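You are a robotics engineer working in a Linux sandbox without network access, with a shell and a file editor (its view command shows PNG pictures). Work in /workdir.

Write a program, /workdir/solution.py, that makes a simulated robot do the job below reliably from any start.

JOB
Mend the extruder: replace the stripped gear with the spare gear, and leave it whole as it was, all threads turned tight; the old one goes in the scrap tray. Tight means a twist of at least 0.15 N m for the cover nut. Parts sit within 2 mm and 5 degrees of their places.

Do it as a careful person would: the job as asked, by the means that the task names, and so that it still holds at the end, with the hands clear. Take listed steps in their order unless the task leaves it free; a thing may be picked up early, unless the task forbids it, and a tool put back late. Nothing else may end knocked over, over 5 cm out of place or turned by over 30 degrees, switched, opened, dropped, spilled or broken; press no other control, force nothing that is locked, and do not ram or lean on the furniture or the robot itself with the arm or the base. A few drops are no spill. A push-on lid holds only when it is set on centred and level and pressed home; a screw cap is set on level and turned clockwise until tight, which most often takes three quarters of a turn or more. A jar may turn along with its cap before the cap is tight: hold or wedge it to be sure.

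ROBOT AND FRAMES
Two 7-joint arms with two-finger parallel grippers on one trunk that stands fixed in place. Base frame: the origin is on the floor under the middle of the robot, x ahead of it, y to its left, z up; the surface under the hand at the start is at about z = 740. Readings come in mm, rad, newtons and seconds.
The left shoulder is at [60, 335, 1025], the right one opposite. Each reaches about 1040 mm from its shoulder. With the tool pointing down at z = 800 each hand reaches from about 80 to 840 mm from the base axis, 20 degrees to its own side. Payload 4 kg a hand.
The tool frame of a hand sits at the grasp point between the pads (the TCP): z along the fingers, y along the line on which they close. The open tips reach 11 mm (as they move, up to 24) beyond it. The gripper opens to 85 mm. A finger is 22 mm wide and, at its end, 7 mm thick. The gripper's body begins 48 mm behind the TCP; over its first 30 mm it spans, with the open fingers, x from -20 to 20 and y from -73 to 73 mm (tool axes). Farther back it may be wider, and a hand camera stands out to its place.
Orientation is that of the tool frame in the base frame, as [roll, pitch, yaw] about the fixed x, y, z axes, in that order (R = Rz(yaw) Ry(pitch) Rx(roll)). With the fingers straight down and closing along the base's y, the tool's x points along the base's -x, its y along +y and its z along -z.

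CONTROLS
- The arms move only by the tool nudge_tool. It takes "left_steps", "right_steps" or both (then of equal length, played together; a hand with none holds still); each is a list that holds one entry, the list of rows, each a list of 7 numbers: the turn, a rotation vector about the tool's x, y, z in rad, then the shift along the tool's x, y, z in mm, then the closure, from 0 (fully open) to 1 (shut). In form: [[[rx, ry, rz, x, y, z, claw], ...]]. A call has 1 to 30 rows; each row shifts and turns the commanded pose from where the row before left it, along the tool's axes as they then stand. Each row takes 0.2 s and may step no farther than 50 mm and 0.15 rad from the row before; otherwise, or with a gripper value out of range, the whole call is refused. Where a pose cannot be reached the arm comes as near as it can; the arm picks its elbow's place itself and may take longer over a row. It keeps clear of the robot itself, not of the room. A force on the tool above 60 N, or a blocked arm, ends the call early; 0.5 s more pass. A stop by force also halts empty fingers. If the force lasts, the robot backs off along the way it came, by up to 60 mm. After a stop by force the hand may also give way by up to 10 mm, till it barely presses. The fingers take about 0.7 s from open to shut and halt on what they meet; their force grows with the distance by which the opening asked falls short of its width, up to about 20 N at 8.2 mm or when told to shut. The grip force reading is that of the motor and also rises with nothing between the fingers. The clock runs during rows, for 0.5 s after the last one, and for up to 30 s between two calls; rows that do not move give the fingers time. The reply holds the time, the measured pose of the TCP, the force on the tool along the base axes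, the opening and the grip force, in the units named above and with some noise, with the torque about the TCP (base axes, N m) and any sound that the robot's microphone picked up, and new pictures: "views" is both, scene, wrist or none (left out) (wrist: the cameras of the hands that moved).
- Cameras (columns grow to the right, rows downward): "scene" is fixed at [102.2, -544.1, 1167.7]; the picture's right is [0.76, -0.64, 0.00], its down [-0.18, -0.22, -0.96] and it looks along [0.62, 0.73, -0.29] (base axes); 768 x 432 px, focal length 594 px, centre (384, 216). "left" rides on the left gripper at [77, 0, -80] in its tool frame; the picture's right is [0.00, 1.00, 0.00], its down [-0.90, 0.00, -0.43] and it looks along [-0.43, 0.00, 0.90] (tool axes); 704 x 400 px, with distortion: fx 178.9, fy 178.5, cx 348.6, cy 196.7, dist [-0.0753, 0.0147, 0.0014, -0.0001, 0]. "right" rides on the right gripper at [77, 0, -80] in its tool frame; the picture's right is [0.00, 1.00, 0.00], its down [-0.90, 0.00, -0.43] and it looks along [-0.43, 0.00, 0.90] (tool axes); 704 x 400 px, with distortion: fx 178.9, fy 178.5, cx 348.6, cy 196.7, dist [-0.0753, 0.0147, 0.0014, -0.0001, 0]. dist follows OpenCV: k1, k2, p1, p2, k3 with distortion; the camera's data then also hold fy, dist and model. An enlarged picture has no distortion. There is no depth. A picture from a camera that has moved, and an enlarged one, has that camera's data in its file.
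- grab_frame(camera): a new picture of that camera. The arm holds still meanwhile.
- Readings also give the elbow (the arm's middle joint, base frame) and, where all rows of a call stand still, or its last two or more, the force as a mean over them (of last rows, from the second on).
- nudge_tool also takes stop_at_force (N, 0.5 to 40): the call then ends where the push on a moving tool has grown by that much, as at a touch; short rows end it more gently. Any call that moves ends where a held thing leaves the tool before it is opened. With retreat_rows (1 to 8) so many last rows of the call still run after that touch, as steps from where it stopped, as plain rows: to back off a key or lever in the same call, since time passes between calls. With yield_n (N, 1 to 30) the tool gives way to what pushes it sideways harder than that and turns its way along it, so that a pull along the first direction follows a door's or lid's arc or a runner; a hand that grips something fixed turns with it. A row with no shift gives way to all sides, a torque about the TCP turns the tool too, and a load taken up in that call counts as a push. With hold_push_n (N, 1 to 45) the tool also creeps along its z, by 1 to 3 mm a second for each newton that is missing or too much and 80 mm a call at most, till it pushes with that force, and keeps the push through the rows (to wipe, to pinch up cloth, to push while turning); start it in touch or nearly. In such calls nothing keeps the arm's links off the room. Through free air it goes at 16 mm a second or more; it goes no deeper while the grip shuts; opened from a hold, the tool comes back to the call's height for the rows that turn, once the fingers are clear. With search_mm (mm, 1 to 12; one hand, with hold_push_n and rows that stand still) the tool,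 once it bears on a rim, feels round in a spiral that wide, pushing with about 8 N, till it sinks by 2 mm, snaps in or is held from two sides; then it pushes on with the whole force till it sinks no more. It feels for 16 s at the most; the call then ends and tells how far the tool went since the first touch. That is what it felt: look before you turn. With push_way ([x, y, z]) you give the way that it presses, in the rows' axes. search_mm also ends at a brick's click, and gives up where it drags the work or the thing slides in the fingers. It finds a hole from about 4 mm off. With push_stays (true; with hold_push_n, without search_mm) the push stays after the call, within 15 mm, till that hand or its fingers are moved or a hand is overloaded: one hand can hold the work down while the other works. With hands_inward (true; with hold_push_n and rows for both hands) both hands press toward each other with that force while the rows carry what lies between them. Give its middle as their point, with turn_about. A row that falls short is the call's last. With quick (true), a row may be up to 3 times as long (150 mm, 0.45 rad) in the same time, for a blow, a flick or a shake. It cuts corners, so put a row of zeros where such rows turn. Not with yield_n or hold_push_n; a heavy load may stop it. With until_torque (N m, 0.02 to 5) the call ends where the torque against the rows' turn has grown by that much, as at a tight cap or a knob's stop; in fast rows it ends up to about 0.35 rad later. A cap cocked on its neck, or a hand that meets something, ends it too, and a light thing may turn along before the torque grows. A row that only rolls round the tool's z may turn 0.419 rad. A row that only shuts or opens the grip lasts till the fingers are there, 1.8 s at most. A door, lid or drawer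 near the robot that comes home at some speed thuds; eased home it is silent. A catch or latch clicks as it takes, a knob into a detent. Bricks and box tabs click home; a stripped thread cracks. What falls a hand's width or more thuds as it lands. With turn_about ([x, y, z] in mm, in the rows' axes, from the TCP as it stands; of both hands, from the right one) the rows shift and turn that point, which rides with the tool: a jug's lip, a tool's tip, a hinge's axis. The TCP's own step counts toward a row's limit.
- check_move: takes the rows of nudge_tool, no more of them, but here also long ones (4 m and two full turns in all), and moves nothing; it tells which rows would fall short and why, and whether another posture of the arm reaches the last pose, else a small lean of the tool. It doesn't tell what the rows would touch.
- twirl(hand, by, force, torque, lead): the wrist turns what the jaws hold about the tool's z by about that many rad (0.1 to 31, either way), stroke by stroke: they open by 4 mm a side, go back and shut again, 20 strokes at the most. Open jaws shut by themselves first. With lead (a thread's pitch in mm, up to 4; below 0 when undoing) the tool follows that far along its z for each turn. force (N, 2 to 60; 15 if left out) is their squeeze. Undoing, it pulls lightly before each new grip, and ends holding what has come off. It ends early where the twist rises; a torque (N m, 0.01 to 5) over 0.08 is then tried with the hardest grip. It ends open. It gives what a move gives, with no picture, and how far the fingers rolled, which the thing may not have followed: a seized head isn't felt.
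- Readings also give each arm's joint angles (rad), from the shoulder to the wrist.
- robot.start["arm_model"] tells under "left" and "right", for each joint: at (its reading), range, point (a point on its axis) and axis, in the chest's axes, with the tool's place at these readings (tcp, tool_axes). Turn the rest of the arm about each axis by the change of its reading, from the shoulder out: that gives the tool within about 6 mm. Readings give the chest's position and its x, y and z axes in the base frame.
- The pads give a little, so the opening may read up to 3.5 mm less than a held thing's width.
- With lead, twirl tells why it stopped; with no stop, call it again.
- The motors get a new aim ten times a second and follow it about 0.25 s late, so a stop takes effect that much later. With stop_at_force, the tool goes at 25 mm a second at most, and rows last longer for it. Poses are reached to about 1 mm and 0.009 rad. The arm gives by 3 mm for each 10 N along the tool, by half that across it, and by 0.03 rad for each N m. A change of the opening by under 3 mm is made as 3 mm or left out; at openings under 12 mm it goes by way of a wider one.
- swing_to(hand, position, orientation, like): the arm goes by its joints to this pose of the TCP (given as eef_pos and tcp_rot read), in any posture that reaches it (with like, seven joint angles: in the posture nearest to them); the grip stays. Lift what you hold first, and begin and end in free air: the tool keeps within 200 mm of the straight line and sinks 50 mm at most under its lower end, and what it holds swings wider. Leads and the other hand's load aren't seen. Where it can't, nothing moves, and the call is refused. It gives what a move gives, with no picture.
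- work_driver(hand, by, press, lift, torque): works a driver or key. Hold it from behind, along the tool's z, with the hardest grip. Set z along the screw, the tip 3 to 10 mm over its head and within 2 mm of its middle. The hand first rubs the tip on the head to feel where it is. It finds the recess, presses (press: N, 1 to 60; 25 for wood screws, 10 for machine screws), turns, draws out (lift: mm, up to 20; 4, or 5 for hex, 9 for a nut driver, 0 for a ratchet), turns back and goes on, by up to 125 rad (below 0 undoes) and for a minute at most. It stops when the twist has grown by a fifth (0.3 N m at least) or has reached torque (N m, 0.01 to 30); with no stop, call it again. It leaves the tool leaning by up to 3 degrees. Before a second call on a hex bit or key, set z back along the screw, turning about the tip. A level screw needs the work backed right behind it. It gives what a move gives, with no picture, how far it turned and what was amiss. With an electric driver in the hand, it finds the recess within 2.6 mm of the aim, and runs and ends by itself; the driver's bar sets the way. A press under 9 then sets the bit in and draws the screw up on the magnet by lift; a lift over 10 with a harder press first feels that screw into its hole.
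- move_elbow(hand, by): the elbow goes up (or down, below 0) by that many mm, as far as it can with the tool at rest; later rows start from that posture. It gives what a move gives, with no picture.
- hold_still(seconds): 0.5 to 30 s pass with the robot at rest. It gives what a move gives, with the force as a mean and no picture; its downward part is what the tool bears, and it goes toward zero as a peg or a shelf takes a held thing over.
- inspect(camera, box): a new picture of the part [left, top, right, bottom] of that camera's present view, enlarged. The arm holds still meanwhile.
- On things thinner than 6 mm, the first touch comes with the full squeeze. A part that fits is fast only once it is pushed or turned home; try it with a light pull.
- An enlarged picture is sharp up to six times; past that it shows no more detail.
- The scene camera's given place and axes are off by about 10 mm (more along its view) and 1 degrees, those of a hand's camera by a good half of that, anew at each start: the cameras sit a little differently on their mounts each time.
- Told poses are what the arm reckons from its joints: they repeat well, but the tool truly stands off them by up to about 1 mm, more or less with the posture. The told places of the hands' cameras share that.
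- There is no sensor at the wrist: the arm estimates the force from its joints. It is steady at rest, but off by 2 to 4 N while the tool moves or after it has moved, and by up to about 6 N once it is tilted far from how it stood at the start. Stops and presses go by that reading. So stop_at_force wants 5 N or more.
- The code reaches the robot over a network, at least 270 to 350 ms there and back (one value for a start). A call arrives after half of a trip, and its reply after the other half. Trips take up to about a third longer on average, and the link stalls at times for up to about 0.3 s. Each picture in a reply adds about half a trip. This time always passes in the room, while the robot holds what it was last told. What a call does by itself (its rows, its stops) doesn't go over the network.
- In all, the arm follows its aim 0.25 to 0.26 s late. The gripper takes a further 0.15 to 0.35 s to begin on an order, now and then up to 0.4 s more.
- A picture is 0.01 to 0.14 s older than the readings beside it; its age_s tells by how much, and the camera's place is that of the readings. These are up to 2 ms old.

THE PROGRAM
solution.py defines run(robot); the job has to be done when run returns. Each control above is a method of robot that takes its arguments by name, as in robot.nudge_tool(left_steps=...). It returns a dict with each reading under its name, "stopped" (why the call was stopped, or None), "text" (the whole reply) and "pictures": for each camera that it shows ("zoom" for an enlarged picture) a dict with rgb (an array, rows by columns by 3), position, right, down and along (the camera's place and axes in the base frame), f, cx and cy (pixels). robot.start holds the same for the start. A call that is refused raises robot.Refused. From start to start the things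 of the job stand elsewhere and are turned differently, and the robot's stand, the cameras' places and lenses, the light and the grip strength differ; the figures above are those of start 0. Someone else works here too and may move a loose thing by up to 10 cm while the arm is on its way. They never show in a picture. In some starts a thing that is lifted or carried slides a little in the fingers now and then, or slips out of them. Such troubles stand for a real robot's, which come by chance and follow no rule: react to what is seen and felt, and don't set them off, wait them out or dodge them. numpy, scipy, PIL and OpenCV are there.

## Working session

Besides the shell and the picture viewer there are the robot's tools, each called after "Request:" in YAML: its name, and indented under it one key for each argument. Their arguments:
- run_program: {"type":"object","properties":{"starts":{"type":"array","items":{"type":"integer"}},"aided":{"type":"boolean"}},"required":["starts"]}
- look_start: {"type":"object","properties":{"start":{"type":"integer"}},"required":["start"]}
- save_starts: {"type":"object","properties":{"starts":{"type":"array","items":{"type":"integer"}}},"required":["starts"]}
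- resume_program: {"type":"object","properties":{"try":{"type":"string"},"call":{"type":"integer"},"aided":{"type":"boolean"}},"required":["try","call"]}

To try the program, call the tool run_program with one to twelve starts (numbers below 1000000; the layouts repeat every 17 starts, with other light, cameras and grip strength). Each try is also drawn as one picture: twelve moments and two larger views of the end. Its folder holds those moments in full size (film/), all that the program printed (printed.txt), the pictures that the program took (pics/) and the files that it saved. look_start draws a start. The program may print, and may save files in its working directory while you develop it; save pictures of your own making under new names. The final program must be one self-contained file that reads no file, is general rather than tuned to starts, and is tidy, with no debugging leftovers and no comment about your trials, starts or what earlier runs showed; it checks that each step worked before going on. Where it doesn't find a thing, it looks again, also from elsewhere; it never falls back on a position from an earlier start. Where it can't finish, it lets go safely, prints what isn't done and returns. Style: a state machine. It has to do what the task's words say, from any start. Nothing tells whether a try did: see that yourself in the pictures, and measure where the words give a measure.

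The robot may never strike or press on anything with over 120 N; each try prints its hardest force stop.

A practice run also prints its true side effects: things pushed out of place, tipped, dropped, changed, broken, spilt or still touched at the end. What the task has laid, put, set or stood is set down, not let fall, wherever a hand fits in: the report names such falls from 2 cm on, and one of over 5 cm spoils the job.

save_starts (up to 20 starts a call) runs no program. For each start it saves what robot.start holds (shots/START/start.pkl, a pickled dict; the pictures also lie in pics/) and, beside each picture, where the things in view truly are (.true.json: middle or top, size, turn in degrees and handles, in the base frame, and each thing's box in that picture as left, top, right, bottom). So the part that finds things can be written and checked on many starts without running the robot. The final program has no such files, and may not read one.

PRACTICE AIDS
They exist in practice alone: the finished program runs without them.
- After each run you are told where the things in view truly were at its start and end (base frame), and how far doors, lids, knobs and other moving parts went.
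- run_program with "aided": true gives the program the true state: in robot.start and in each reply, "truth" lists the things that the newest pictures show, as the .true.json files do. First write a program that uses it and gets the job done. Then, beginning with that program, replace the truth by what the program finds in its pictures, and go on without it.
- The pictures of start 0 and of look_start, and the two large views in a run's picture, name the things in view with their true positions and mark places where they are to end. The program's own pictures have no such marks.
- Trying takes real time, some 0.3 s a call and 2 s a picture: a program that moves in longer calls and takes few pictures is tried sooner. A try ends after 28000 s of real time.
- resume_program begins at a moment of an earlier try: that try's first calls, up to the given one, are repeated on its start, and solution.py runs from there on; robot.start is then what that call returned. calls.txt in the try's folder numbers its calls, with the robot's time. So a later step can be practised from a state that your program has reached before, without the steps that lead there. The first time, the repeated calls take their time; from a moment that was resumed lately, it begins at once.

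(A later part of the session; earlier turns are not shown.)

View /workdir/dev/m.png

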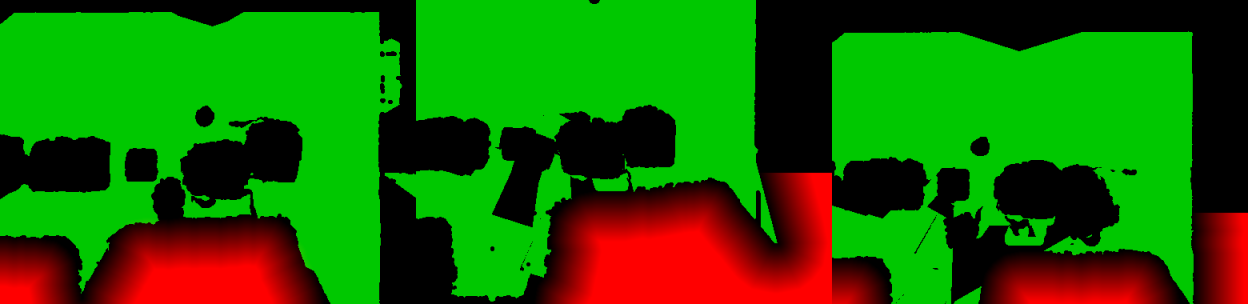

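Request:
run_program:
  starts: [0,1,2,3,4,6,7,8,12,16]
  aided: true

```text
start 0: the program ran to its end; ended at 569 s after 115 calls; force stops 0; side effects: none; picture: runs/016_start0/film.png
truly, at the start (base frame, mm): spare gear middle [706.0, -97.0, 759.0], turned -147.0 degrees; extruder cover middle [631.0, 23.0, 825.0], turned -90.0 degrees; cover nut middle [631.0, 68.0, 837.0], turned -90.0 degrees; cover nut middle [631.0, -22.0, 837.0], turned -90.0 degrees; stripped gear middle [631.0, 13.0, 808.0], turned -84.0 degrees; scrap tray top [594.0, 160.0, 744.0], turned -10.0 degrees; yellow fuse middle [605.0, -274.0, 756.0], turned -90.0 degrees; blue motor driver middle [657.0, -274.0, 759.0], turned -90.0 degrees; wireless module middle [605.0, -364.0, 754.0], turned -90.0 degrees; gold motor driver middle [657.0, -319.0, 759.0], turned -90.0 degrees; scrap tray middle [594.0, 160.0, 749.0], turned 170.0 degrees; blue motor driver middle [657.0, -364.0, 759.0], turned -90.0 degrees
truly, at the end (base frame, mm): spare gear middle [706.0, -97.0, 759.0], turned -147.0 degrees; extruder cover middle [631.0, 24.0, 825.0], turned -90.0 degrees; cover nut middle [479.0, 61.0, 747.0], turned 89.0 degrees; cover nut middle [506.0, -8.0, 747.0], turned -90.0 degrees; stripped gear middle [631.0, 13.0, 808.0], turned -84.0 degrees; scrap tray top [594.0, 160.0, 744.0], turned -10.0 degrees; scrap tray middle [594.0, 160.0, 749.0], turned 170.0 degrees; yellow fuse middle [605.0, -274.0, 756.0], turned -90.0 degrees; wireless module middle [605.0, -364.0, 754.0], turned -90.0 degrees; gold motor driver middle [657.0, -319.0, 759.0], turned -90.0 degrees; blue motor driver middle [657.0, -274.0, 759.0], turned -90.0 degrees; blue motor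 driver middle [657.0, -364.0, 759.0], turned -90.0 degrees; blue motor driver middle [657.0, -409.0, 759.0], turned -90.0 degrees; extruder leaflet middle [888.0, -8.0, 873.0], turned -87.0 degrees
lift_cover: no hand can get at the cover
lift_cover: no hand can get at the cover
lift_cover: no hand can get at the cover
lift_cover: no hand can get at the cover
Not done: lift_cover
clock 568.6 calls 115 pics 26 cpu 8

start 1: the program ran to its end; ended at 571 s after 113 calls; force stops 0; side effects: none; picture: runs/016_start1/film.png
truly, at the start (base frame, mm): spare gear middle [605.0, -215.0, 759.0], turned 43.0 degrees; extruder cover middle [581.0, -76.0, 825.0], turned -90.0 degrees; cover nut middle [581.0, -31.0, 837.0], turned -90.0 degrees; cover nut middle [581.0, -121.0, 837.0], turned -90.0 degrees; stripped gear middle [581.0, -86.0, 808.0], turned -84.0 degrees; scrap tray top [561.0, 58.0, 744.0], turned 88.0 degrees; scrap tray middle [561.0, 58.0, 749.0], turned -92.0 degrees; yellow fuse middle [555.0, -374.0, 756.0], turned -90.0 degrees; extruder leaflet middle [813.0, 52.0, 873.0], turned -83.0 degrees; blue motor driver middle [607.0, -374.0, 759.0], turned -90.0 degrees; red fuse middle [555.0, -419.0, 756.0], turned -90.0 degrees
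truly, at the end (base frame, mm): spare gear middle [605.0, -215.0, 759.0], turned 43.0 degrees; extruder cover middle [581.0, -76.0, 825.0], turned -90.0 degrees; cover nut middle [459.0, -43.0, 747.0], turned -89.0 degrees; cover nut middle [478.0, -191.0, 747.0], turned -89.0 degrees; stripped gear middle [581.0, -86.0, 808.0], turned -84.0 degrees; scrap tray top [561.0, 58.0, 744.0], turned 88.0 degrees; scrap tray middle [561.0, 58.0, 749.0], turned -92.0 degrees; extruder leaflet middle [813.0, 52.0, 873.0], turned -83.0 degrees; yellow fuse middle [555.0, -374.0, 756.0], turned -90.0 degrees; blue motor driver middle [607.0, -374.0, 759.0], turned -90.0 degrees; red fuse middle [555.0, -419.0, 756.0], turned -90.0 degrees; gold motor driver middle [607.0, -419.0, 759.0], turned -90.0 degrees
lift_cover: no hand can get at the cover
lift_cover: no hand can get at the cover
lift_cover: no hand can get at the cover
lift_cover: no hand can get at the cover
Not done: lift_cover
clock 570.6 calls 113 pics 26 cpu 8

start 2: the program ran to its end; ended at 576 s after 113 calls; force stops 0; side effects: none; picture: runs/016_start2/film.png
truly, at the start (base frame, mm): spare gear middle [706.0, -243.0, 759.0], turned 172.0 degrees; extruder cover middle [631.0, -126.0, 825.0], turned -90.0 degrees; cover nut middle [631.0, -81.0, 837.0], turned -90.0 degrees; cover nut middle [631.0, -171.0, 837.0], turned -90.0 degrees; stripped gear middle [631.0, -136.0, 808.0], turned -84.0 degrees; scrap tray top [631.0, 89.0, 744.0], turned 90.0 degrees; red fuse middle [605.0, -469.0, 756.0], turned -90.0 degrees; blue motor driver middle [657.0, -424.0, 759.0], turned -90.0 degrees; gold motor driver middle [657.0, -469.0, 759.0], turned -90.0 degrees; wireless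 module middle [605.0, -514.0, 754.0], turned -90.0 degrees; blue motor driver middle [657.0, -514.0, 759.0], turned -90.0 degrees; scrap tray middle [631.0, 89.0, 749.0], turned -90.0 degrees; blue motor driver middle [657.0, -559.0, 759.0], turned -90.0 degrees
truly, at the end (base frame, mm): spare gear middle [706.0, -243.0, 759.0], turned 172.0 degrees; extruder cover middle [631.0, -126.0, 825.0], turned -90.0 degrees; cover nut middle [532.0, -24.0, 747.0], turned -90.0 degrees; cover nut middle [519.0, -227.0, 747.0], turned -90.0 degrees; stripped gear middle [631.0, -136.0, 808.0], turned -84.0 degrees; scrap tray top [631.0, 89.0, 744.0], turned 90.0 degrees; scrap tray middle [631.0, 89.0, 749.0], turned -90.0 degrees; extruder leaflet middle [894.0, -135.0, 873.0], turned -93.0 degrees; yellow fuse middle [605.0, -424.0, 756.0], turned -90.0 degrees; blue motor driver middle [657.0, -424.0, 759.0], turned -90.0 degrees
lift_cover: no hand can get at the cover
lift_cover: no hand can get at the cover
lift_cover: no hand can get at the cover
lift_cover: no hand can get at the cover
Not done: lift_cover
clock 575.6 calls 113 pics 26 cpu 8

start 3: the program ran to its end; ended at 573 s after 113 calls; force stops 0; side effects: none; picture: runs/016_start3/film.png
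truly, at the start (base frame, mm): spare gear middle [665.0, 32.0, 759.0], turned -109.0 degrees; extruder cover middle [681.0, -76.0, 825.0], turned -90.0 degrees; cover nut middle [681.0, -31.0, 837.0], turned -90.0 degrees; cover nut middle [681.0, -121.0, 837.0], turned -90.0 degrees; stripped gear middle [681.0, -86.0, 808.0], turned -84.0 degrees; scrap tray top [681.0, 139.0, 744.0], turned 90.0 degrees; scrap tray middle [681.0, 139.0, 749.0], turned -90.0 degrees; yellow fuse middle [655.0, -374.0, 756.0], turned -90.0 degrees
truly, at the end (base frame, mm): spare gear middle [665.0, 32.0, 759.0], turned -109.0 degrees; extruder cover middle [681.0, -76.0, 825.0], turned -90.0 degrees; cover nut middle [566.0, 3.0, 747.0], turned -89.0 degrees; cover nut middle [579.0, -177.0, 747.0], turned -89.0 degrees; stripped gear middle [681.0, -86.0, 808.0], turned -84.0 degrees; scrap tray top [681.0, 139.0, 744.0], turned 90.0 degrees; scrap tray middle [681.0, 139.0, 749.0], turned -90.0 degrees; extruder leaflet middle [906.0, -101.0, 873.0], turned -109.0 degrees; yellow fuse middle [655.0, -374.0, 756.0], turned -90.0 degrees; blue motor driver middle [707.0, -374.0, 759.0], turned -90.0 degrees
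lift_cover: no hand can get at the cover
lift_cover: no hand can get at the cover
lift_cover: no hand can get at the cover
lift_cover: no hand can get at the cover
Not done: lift_cover
clock 573.1 calls 113 pics 26 cpu 7

start 4: the program ran to its end; ended at 580 s after 119 calls; force stops 0; side effects: none; picture: runs/016_start4/film.png
truly, at the start (base frame, mm): spare gear middle [790.0, -192.0, 759.0], turned 173.0 degrees; extruder cover middle [681.0, -26.0, 825.0], turned -90.0 degrees; cover nut middle [681.0, 19.0, 837.0], turned -90.0 degrees; cover nut middle [681.0, -71.0, 837.0], turned -90.0 degrees; stripped gear middle [681.0, -36.0, 808.0], turned -84.0 degrees; scrap tray top [725.0, 103.0, 744.0], turned -64.0 degrees; scrap tray middle [725.0, 103.0, 749.0], turned 116.0 degrees
truly, at the end (base frame, mm): spare gear middle [790.0, -192.0, 759.0], turned 173.0 degrees; extruder cover middle [681.0, -26.0, 825.0], turned -90.0 degrees; cover nut middle [586.0, 77.0, 747.0], turned 89.0 degrees; cover nut middle [581.0, -146.0, 747.0], turned -90.0 degrees; stripped gear middle [681.0, -36.0, 808.0], turned -84.0 degrees; scrap tray top [725.0, 103.0, 744.0], turned -64.0 degrees; scrap tray middle [725.0, 103.0, 749.0], turned 116.0 degrees; extruder leaflet middle [972.0, 79.0, 873.0], turned -89.0 degrees; wireless module middle [655.0, -414.0, 754.0], turned -90.0 degrees; blue motor driver middle [707.0, -324.0, 759.0], turned -90.0 degrees; gold motor driver middle [707.0, -369.0, 759.0], turned -90.0 degrees; blue motor driver middle [707.0, -414.0, 759.0], turned -90.0 degrees; blue motor driver middle [707.0, -459.0, 759.0], turned -90.0 degrees
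lift_cover: no hand can get at the cover
lift_cover: no hand can get at the cover
lift_cover: no hand can get at the cover
lift_cover: no hand can get at the cover
Not done: lift_cover
clock 580.3 calls 119 pics 27 cpu 7

start 6: the program ran to its end; ended at 559 s after 111 calls; force stops 0; side effects: none; picture: runs/016_start6/film.png
truly, at the start (base frame, mm): spare gear middle [623.0, -120.0, 759.0], turned 135.0 degrees; extruder cover middle [631.0, -26.0, 825.0], turned -90.0 degrees; cover nut middle [631.0, 19.0, 837.0], turned -90.0 degrees; cover nut middle [631.0, -71.0, 837.0], turned -90.0 degrees; stripped gear middle [631.0, -36.0, 808.0], turned -84.0 degrees; scrap tray top [658.0, 100.0, 744.0], turned 162.0 degrees; scrap tray middle [658.0, 100.0, 749.0], turned -18.0 degrees; yellow fuse middle [605.0, -324.0, 756.0], turned -90.0 degrees; red fuse middle [605.0, -369.0, 756.0], turned -90.0 degrees; blue motor driver middle [657.0, -324.0, 759.0], turned -90.0 degrees; gold motor driver middle [657.0, -369.0, 759.0], turned -90.0 degrees; wireless module middle [605.0, -414.0, 754.0], turned -90.0 degrees
truly, at the end (base frame, mm): spare gear middle [623.0, -120.0, 759.0], turned 135.0 degrees; extruder cover middle [631.0, -26.0, 825.0], turned -90.0 degrees; cover nut middle [576.0, -48.0, 747.0], turned -78.0 degrees; cover nut middle [507.0, -90.0, 747.0], turned -90.0 degrees; stripped gear middle [631.0, -36.0, 808.0], turned -84.0 degrees; scrap tray top [658.0, 100.0, 744.0], turned 162.0 degrees; scrap tray middle [658.0, 100.0, 749.0], turned -18.0 degrees; extruder leaflet middle [842.0, 12.0, 873.0], turned -88.0 degrees; yellow fuse middle [605.0, -324.0, 756.0], turned -90.0 degrees; blue motor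 driver middle [657.0, -324.0, 759.0], turned -90.0 degrees; red fuse middle [605.0, -369.0, 756.0], turned -90.0 degrees; gold motor driver middle [657.0, -369.0, 759.0], turned -90.0 degrees
unscrew: the cover nut left the fingers
lift_cover: no hand can get at the cover
lift_cover: no hand can get at the cover
lift_cover: no hand can get at the cover
lift_cover: no hand can get at the cover
Not done: lift_cover
clock 559.0 calls 111 pics 29 cpu 8

start 7: the program ran to its end; ended at 593 s after 126 calls; force stops 0; side effects: none; picture: runs/016_start7/film.png
truly, at the start (base frame, mm): spare gear middle [399.0, 96.0, 759.0], turned -85.0 degrees; extruder cover middle [581.0, 74.0, 825.0], turned -90.0 degrees; cover nut middle [581.0, 119.0, 837.0], turned -90.0 degrees; cover nut middle [581.0, 29.0, 837.0], turned -90.0 degrees; stripped gear middle [581.0, 64.0, 808.0], turned -84.0 degrees; scrap tray top [581.0, 289.0, 744.0], turned 90.0 degrees; scrap tray middle [581.0, 289.0, 749.0], turned -90.0 degrees; yellow fuse middle [555.0, -224.0, 756.0], turned -90.0 degrees; blue motor driver middle [607.0, -224.0, 759.0], turned -90.0 degrees; red fuse middle [555.0, -269.0, 756.0], turned -90.0 degrees; gold motor driver middle [607.0, -269.0, 759.0], turned -90.0 degrees; wireless module middle [555.0, -314.0, 754.0], turned -90.0 degrees; blue motor driver middle [607.0, -314.0, 759.0], turned -90.0 degrees; extruder leaflet middle [815.0, 203.0, 873.0], turned -94.0 degrees; blue motor driver middle [607.0, -359.0, 759.0], turned -90.0 degrees
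truly, at the end (base frame, mm): spare gear middle [399.0, 96.0, 759.0], turned -85.0 degrees; extruder cover middle [581.0, 74.0, 825.0], turned -90.0 degrees; cover nut middle [477.0, 173.0, 747.0], turned 88.0 degrees; cover nut middle [483.0, -43.0, 747.0], turned -90.0 degrees; stripped gear middle [581.0, 64.0, 808.0], turned -84.0 degrees; scrap tray top [581.0, 289.0, 744.0], turned 90.0 degrees; scrap tray middle [581.0, 289.0, 749.0], turned -90.0 degrees; red fuse middle [555.0, -269.0, 756.0], turned -90.0 degrees; wireless module middle [555.0, -314.0, 754.0], turned -90.0 degrees; yellow fuse middle [555.0, -224.0, 756.0], turned -90.0 degrees; extruder leaflet middle [815.0, 203.0, 873.0], turned -94.0 degrees; blue motor driver middle [607.0, -314.0, 759.0], turned -90.0 degrees; gold motor driver middle [607.0, -269.0, 759.0], turned -90.0 degrees; blue motor driver middle [607.0, -359.0, 759.0], turned -90.0 degrees; blue motor driver middle [607.0, -224.0, 759.0], turned -90.0 degrees
lift_cover: no hand can get at the cover
lift_cover: no hand can get at the cover
lift_cover: no hand can get at the cover
lift_cover: no hand can get at the cover
Not done: lift_cover
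clock 592.4 calls 126 pics 31 cpu 8

start 8: the program ran to its end; ended at 562 s after 112 calls; force stops 0; side effects: none; picture: runs/016_start8/film.png
truly, at the start (base frame, mm): spare gear middle [707.0, 11.0, 759.0], turned -39.0 degrees; extruder cover middle [631.0, -26.0, 825.0], turned -90.0 degrees; cover nut middle [631.0, 19.0, 837.0], turned -90.0 degrees; cover nut middle [631.0, -71.0, 837.0], turned -90.0 degrees; stripped gear middle [631.0, -36.0, 808.0], turned -84.0 degrees; scrap tray top [649.0, 112.0, 744.0], turned 92.0 degrees; yellow fuse middle [605.0, -324.0, 756.0], turned -90.0 degrees; scrap tray middle [649.0, 112.0, 749.0], turned -88.0 degrees; red fuse middle [605.0, -369.0, 756.0], turned -90.0 degrees; blue motor driver middle [657.0, -324.0, 759.0], turned -90.0 degrees; gold motor driver middle [657.0, -369.0, 759.0], turned -90.0 degrees; wireless module middle [605.0, -414.0, 754.0], turned -90.0 degrees
truly, at the end (base frame, mm): spare gear middle [707.0, 11.0, 759.0], turned -39.0 degrees; extruder cover middle [631.0, -26.0, 825.0], turned -90.0 degrees; cover nut middle [510.0, 42.0, 747.0], turned -90.0 degrees; cover nut middle [506.0, -74.0, 747.0], turned -90.0 degrees; stripped gear middle [631.0, -36.0, 808.0], turned -84.0 degrees; scrap tray top [649.0, 112.0, 744.0], turned 92.0 degrees; scrap tray middle [649.0, 112.0, 749.0], turned -88.0 degrees; extruder leaflet middle [866.0, 49.0, 873.0], turned -94.0 degrees; blue motor driver middle [657.0, -324.0, 759.0], turned -90.0 degrees
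unscrew: the cover nut left the fingers
lift_cover: no hand can get at the cover
lift_cover: no hand can get at the cover
lift_cover: no hand can get at the cover
lift_cover: no hand can get at the cover
Not done: lift_cover
clock 561.5 calls 112 pics 27 cpu 8

start 12: the program ran to its end; ended at 576 s after 123 calls; force stops 0; side effects: none; picture: runs/016_start12/film.png
truly, at the start (base frame, mm): spare gear middle [551.0, -32.0, 759.0], turned -99.0 degrees; extruder cover middle [681.0, -76.0, 825.0], turned -90.0 degrees; cover nut middle [681.0, -31.0, 837.0], turned -90.0 degrees; cover nut middle [681.0, -121.0, 837.0], turned -90.0 degrees; stripped gear middle [681.0, -86.0, 808.0], turned -84.0 degrees; scrap tray top [681.0, 139.0, 744.0], turned 90.0 degrees; yellow fuse middle [655.0, -374.0, 756.0], turned -90.0 degrees; scrap tray middle [681.0, 139.0, 749.0], turned -90.0 degrees; red fuse middle [655.0, -419.0, 756.0], turned -90.0 degrees; blue motor driver middle [707.0, -374.0, 759.0], turned -90.0 degrees; wireless module middle [655.0, -464.0, 754.0], turned -90.0 degrees; gold motor driver middle [707.0, -419.0, 759.0], turned -90.0 degrees; blue motor driver middle [707.0, -464.0, 759.0], turned -90.0 degrees; blue motor driver middle [707.0, -509.0, 759.0], turned -90.0 degrees
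truly, at the end (base frame, mm): spare gear middle [551.0, -32.0, 759.0], turned -99.0 degrees; extruder cover middle [681.0, -76.0, 825.0], turned -90.0 degrees; cover nut middle [552.0, -126.0, 747.0], turned -89.0 degrees; cover nut middle [582.0, -196.0, 747.0], turned -90.0 degrees; stripped gear middle [681.0, -86.0, 808.0], turned -84.0 degrees; scrap tray top [681.0, 139.0, 744.0], turned 90.0 degrees; yellow fuse middle [655.0, -374.0, 756.0], turned -90.0 degrees; blue motor driver middle [707.0, -374.0, 759.0], turned -90.0 degrees; scrap tray middle [681.0, 139.0, 749.0], turned -90.0 degrees; red fuse middle [655.0, -419.0, 756.0], turned -90.0 degrees; gold motor driver middle [707.0, -419.0, 759.0], turned -90.0 degrees; extruder leaflet middle [924.0, -180.0, 873.0], turned -74.0 degrees; wireless module middle [655.0, -464.0, 754.0], turned -90.0 degrees; blue motor driver middle [707.0, -464.0, 759.0], turned -90.0 degrees; blue motor driver middle [707.0, -509.0, 759.0], turned -90.0 degrees
lift_cover: no hand can get at the cover
lift_cover: no hand can get at the cover
lift_cover: no hand can get at the cover
lift_cover: no hand can get at the cover
Not done: lift_cover
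clock 575.7 calls 123 pics 31 cpu 9

start 16: the program ran to its end; ended at 573 s after 123 calls; force stops 0; side effects: none; picture: runs/016_start16/film.png
truly, at the start (base frame, mm): spare gear middle [392.0, -244.0, 759.0], turned -178.0 degrees; extruder cover middle [581.0, -77.0, 825.0], turned -90.0 degrees; cover nut middle [581.0, -32.0, 837.0], turned -90.0 degrees; cover nut middle [581.0, -122.0, 837.0], turned -90.0 degrees; stripped gear middle [581.0, -87.0, 808.0], turned -84.0 degrees; scrap tray top [581.0, 139.0, 744.0], turned 90.0 degrees; scrap tray middle [581.0, 139.0, 749.0], turned -90.0 degrees; yellow fuse middle [555.0, -374.0, 756.0], turned -90.0 degrees; red fuse middle [555.0, -419.0, 756.0], turned -90.0 degrees; blue motor driver middle [607.0, -374.0, 759.0], turned -90.0 degrees; gold motor driver middle [607.0, -419.0, 759.0], turned -90.0 degrees
truly, at the end (base frame, mm): spare gear middle [392.0, -244.0, 759.0], turned -178.0 degrees; extruder cover middle [581.0, -77.0, 825.0], turned -90.0 degrees; cover nut middle [478.0, 30.0, 747.0], turned -90.0 degrees; cover nut middle [454.0, -98.0, 747.0], turned -89.0 degrees; stripped gear middle [581.0, -87.0, 808.0], turned -84.0 degrees; scrap tray top [581.0, 139.0, 744.0], turned 90.0 degrees; scrap tray middle [581.0, 139.0, 749.0], turned -90.0 degrees; extruder leaflet middle [824.0, 35.0, 873.0], turned -104.0 degrees; yellow fuse middle [555.0, -374.0, 756.0], turned -90.0 degrees; blue motor driver middle [607.0, -374.0, 759.0], turned -90.0 degrees
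lift_cover: no hand can get at the cover
lift_cover: no hand can get at the cover
lift_cover: no hand can get at the cover
lift_cover: no hand can get at the cover
Not done: lift_cover
clock 572.5 calls 123 pics 31 cpu 9
```

```bash
cd /workdir; for s in 6 8; do grep -B4 -A3 "SETBACK the cover nut" runs/016_start$s/log.txt | cut -c1-200; echo; done; grep -h "check_grip" runs/016_start*/log.txt | cut -c1-150; grep -h "FIT measure " runs/016_start*/log.txt | awk '{print $4,$5,$6,$7}' | grep -o "^[a-z ]* q[0-9.]*" | sort | awk '{k=$1" "($2~/^q/?"":$2); q=$NF; sub("q","",q); a[k]=a[k]" "q} END{for(k in a) print k":"a[k]}'
```

```text
108 t553 r unscrew>twirl {'by': -31.0, 'lead': -0.8, 'force': 25} [630.6, 18.4, 869.5] y0.35 F [0.7, -1.1, -2.0] Tz 0.06 w 21.6 32.2 it has come off its thread and is still held fingers rolled: -12.56
109 t556 r unscrew>lift>feel {'stop_at_force': 14} [630.1, 18.9, 895.4] y0.35 F [1.9, -0.1, -2.0] Tz -0.22 w 21.6 31.7  
110 t557 r unscrew>lift>rise>move  [630.2, 18.2, 903.3] y0.35 F [1.3, -1.2, -2.7] Tz -0.02 w 21.6 31.8  
111 t559 r unscrew>park>hover>travel>move  [513.9, 32.1, 901.9] y-0.52 F [1.4, -1.4, -0.5] Tz 0.01 w 0.0 26.1 stopped in row 7 (right hand): the held thing left the tool; the commanded pose is now the
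!!! SETBACK the cover nut left the fingers
!!! SETBACK no hand can get at the cover
!!! SETBACK no hand can get at the cover
!!! SETBACK no hand can get at the cover

      TRUTH cover nut [513.0, 41.0, 775.0] yaw -90.0 tilt 1
   109 FIT check_grip cover nut q0.55 [513.3  40.1 776.6] y-30.2 l4.3 moved [ 0.7 -0.4 -3. ] err [ 0.3 -0.9 -0.9] tyaw -90.0 ttilt 1.0
110 t559 r unscrew>park>set_down>lower>move  [512.7, 39.9, 779.1] y-0.53 F [-2.0, 0.1, 1.5] Tz 0.15 w 21.1 0.0  
111 t560 r unscrew>park>set_down>lower>move  [512.7, 39.8, 779.1] y-0.53 F [-1.7, 0.1, 1.7] Tz 0.15 w 0.0 16.7 stopped in row 1 (right hand): the held thing left the tool; the commanded pose is now th
!!! SETBACK the cover nut left the fingers
112 t562 r let_go>rise>move  [512.5, 39.7, 902.1] y-0.53 F [-1.6, 0.5, 1.8] Tz -0.01 w 0.0 17.0  
!!! SETBACK no hand can get at the cover
!!! SETBACK no hand can get at the cover

   78 FIT check_grip cover nut q0.61 [508.9 -10.3 778. ] y-29.6 l4.9 moved [ 1.2 -0.7 -2.1] err [ 1.9 -1.3 -1.5] tyaw -90.0 ttilt 0.0
   109 FIT check_grip cover nut q0.70 [480.   63.2 778.6] y30.0 l0.7 moved [ 0.1  0.4 -1.3] err [-0.   0.2  0.1] tyaw 89.0 ttilt 0.0
   78 FIT check_grip cover nut q0.58 [ 481.5 -192.3  777.7] y-30.0 l3.6 moved [ 1.  -0.7 -1.4] err [ 1.5 -0.3 -1.8] tyaw -89.0 ttilt 1.0
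   107 FIT check_grip cover nut q0.60 [460.4 -44.1 774.7] y-30.1 l2.4 moved [ 1.1 -0.8 -4.3] err [ 0.4 -0.1 -0.8] tyaw -90.0 ttilt 1.0
   88 FIT check_grip cover nut q0.64 [ 585.  -195.5  778.1] y-29.9 l3.5 moved [ 0.9 -0.6 -2.2] err [ 2.   0.5 -1.4] tyaw -90.0 ttilt 1.0
   117 FIT check_grip cover nut q0.60 [ 552.5 -127.1  778.2] y-29.8 l1.5 moved [ 0.6 -0.4 -1.2] err [ 0.5 -0.1 -0.3] tyaw -89.0 ttilt 1.0
   88 FIT check_grip cover nut q0.76 [453.4 -98.4 775.9] y-30.3 l1.0 moved [ 0.2 -0.4 -3.9] err [ 0.4 -0.4 -0.6] tyaw -89.0 ttilt 0.0
   117 FIT check_grip cover nut q0.74 [478.2  29.2 775.9] y-30.1 l0.4 moved [ 0.3 -0.4 -4.5] err [0.2 0.2 0.4] tyaw -90.0 ttilt 0.0
   78 FIT check_grip cover nut q0.69 [ 520.4 -228.   775.5] y-29.7 l0.9 moved [ 1.  -0.6 -4. ] err [ 0.4  0.  -1. ] tyaw -90.0 ttilt 1.0
   107 FIT check_grip cover nut q0.74 [533.4 -25.2 778.5] y-30.0 l2.3 moved [ 1.  -0.5 -1.9] err [ 0.4 -0.2 -1. ] tyaw -90.0 ttilt 2.0
   78 FIT check_grip cover nut q0.58 [ 582.3 -180.5  777.5] y-30.0 l4.8 moved [ 1.6 -0.8 -0.1] err [ 2.3 -1.5 -3. ] tyaw -89.0 ttilt 1.0
   107 FIT check_grip cover nut q0.58 [569.    0.2 777. ] y-30.0 l3.8 moved [ 1.1 -0.7 -0.9] err [ 1.  -1.8 -2.5] tyaw -89.0 ttilt 1.0
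   82 FIT check_grip cover nut q0.77 [ 581.7 -145.7  779.4] y-30.3 l3.3 moved [-0.2  0.2 -1.8] err [ 0.7  0.3 -0.1] tyaw -90.0 ttilt 1.0
   113 FIT check_grip cover nut q0.60 [586.7  77.9 777.1] y30.3 l1.6 moved [ 1.1  0.7 -3. ] err [ 0.7  0.9 -1.4] tyaw 89.0 ttilt 1.0
   88 FIT check_grip cover nut q0.70 [505.8 -90.5 777.1] y-29.8 l1.5 moved [ 0.  -0.2 -2.5] err [-1.2 -0.5  0.6] tyaw -90.0 ttilt 1.0
   89 FIT check_grip cover nut q0.75 [481.9 -43.6 779.7] y-30.3 l1.1 moved [ 0.1 -0.3  0.2] err [-0.1 -0.6 -0.8] tyaw -90.0 ttilt 1.0
   120 FIT check_grip cover nut q0.67 [479.7 174.5 776.1] y30.1 l4.0 moved [ 0.9  0.5 -3.1] err [ 0.7  1.5 -1.4] tyaw 89.0 ttilt 1.0
   80 FIT check_grip cover nut q0.59 [507.2 -73.4 777.6] y-29.7 l3.1 moved [ 1.3 -0.8 -2.4] err [ 0.2 -0.4 -0.9] tyaw -90.0 ttilt 0.0
   109 FIT check_grip cover nut q0.55 [513.3  40.1 776.6] y-30.2 l4.3 moved [ 0.7 -0.4 -3. ] err [ 0.3 -0.9 -0.9] tyaw -90.0 ttilt 1.0
extruder : 0.88 0.90 0.92 0.92 0.92 0.93 0.93 0.93 0.94 0.94 0.94 0.94 0.94 0.94 0.94 0.94 0.95 0.95 0.95 0.95
scrap tray: 0.94 0.95 0.95 0.97 0.97 0.98 0.98 0.99 0.99 0.99
spare gear: 0.06 0.07 0.07 0.08 0.08 0.09 0.10 0.10 0.10 0.10 0.11 0.12 0.13 0.13 0.14 0.14 0.15 0.16 0.17 0.18 0.18 0.84 0.84 0.84 0.86 0.86 0.87 0.88 0.89 0.91 0.91
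cover nut: 0.82 0.82 0.83 0.83 0.84 0.84 0.84 0.84 0.84 0.84 0.84 0.84 0.84 0.85 0.85 0.85 0.85 0.85 0.85 0.85 0.85 0.86 0.86 0.86 0.86 0.86 0.86 0.86 0.86 0.86 0.86 0.86 0.86 0.86 0.87 0.87 0.87 0.87 0.88 0.88
```

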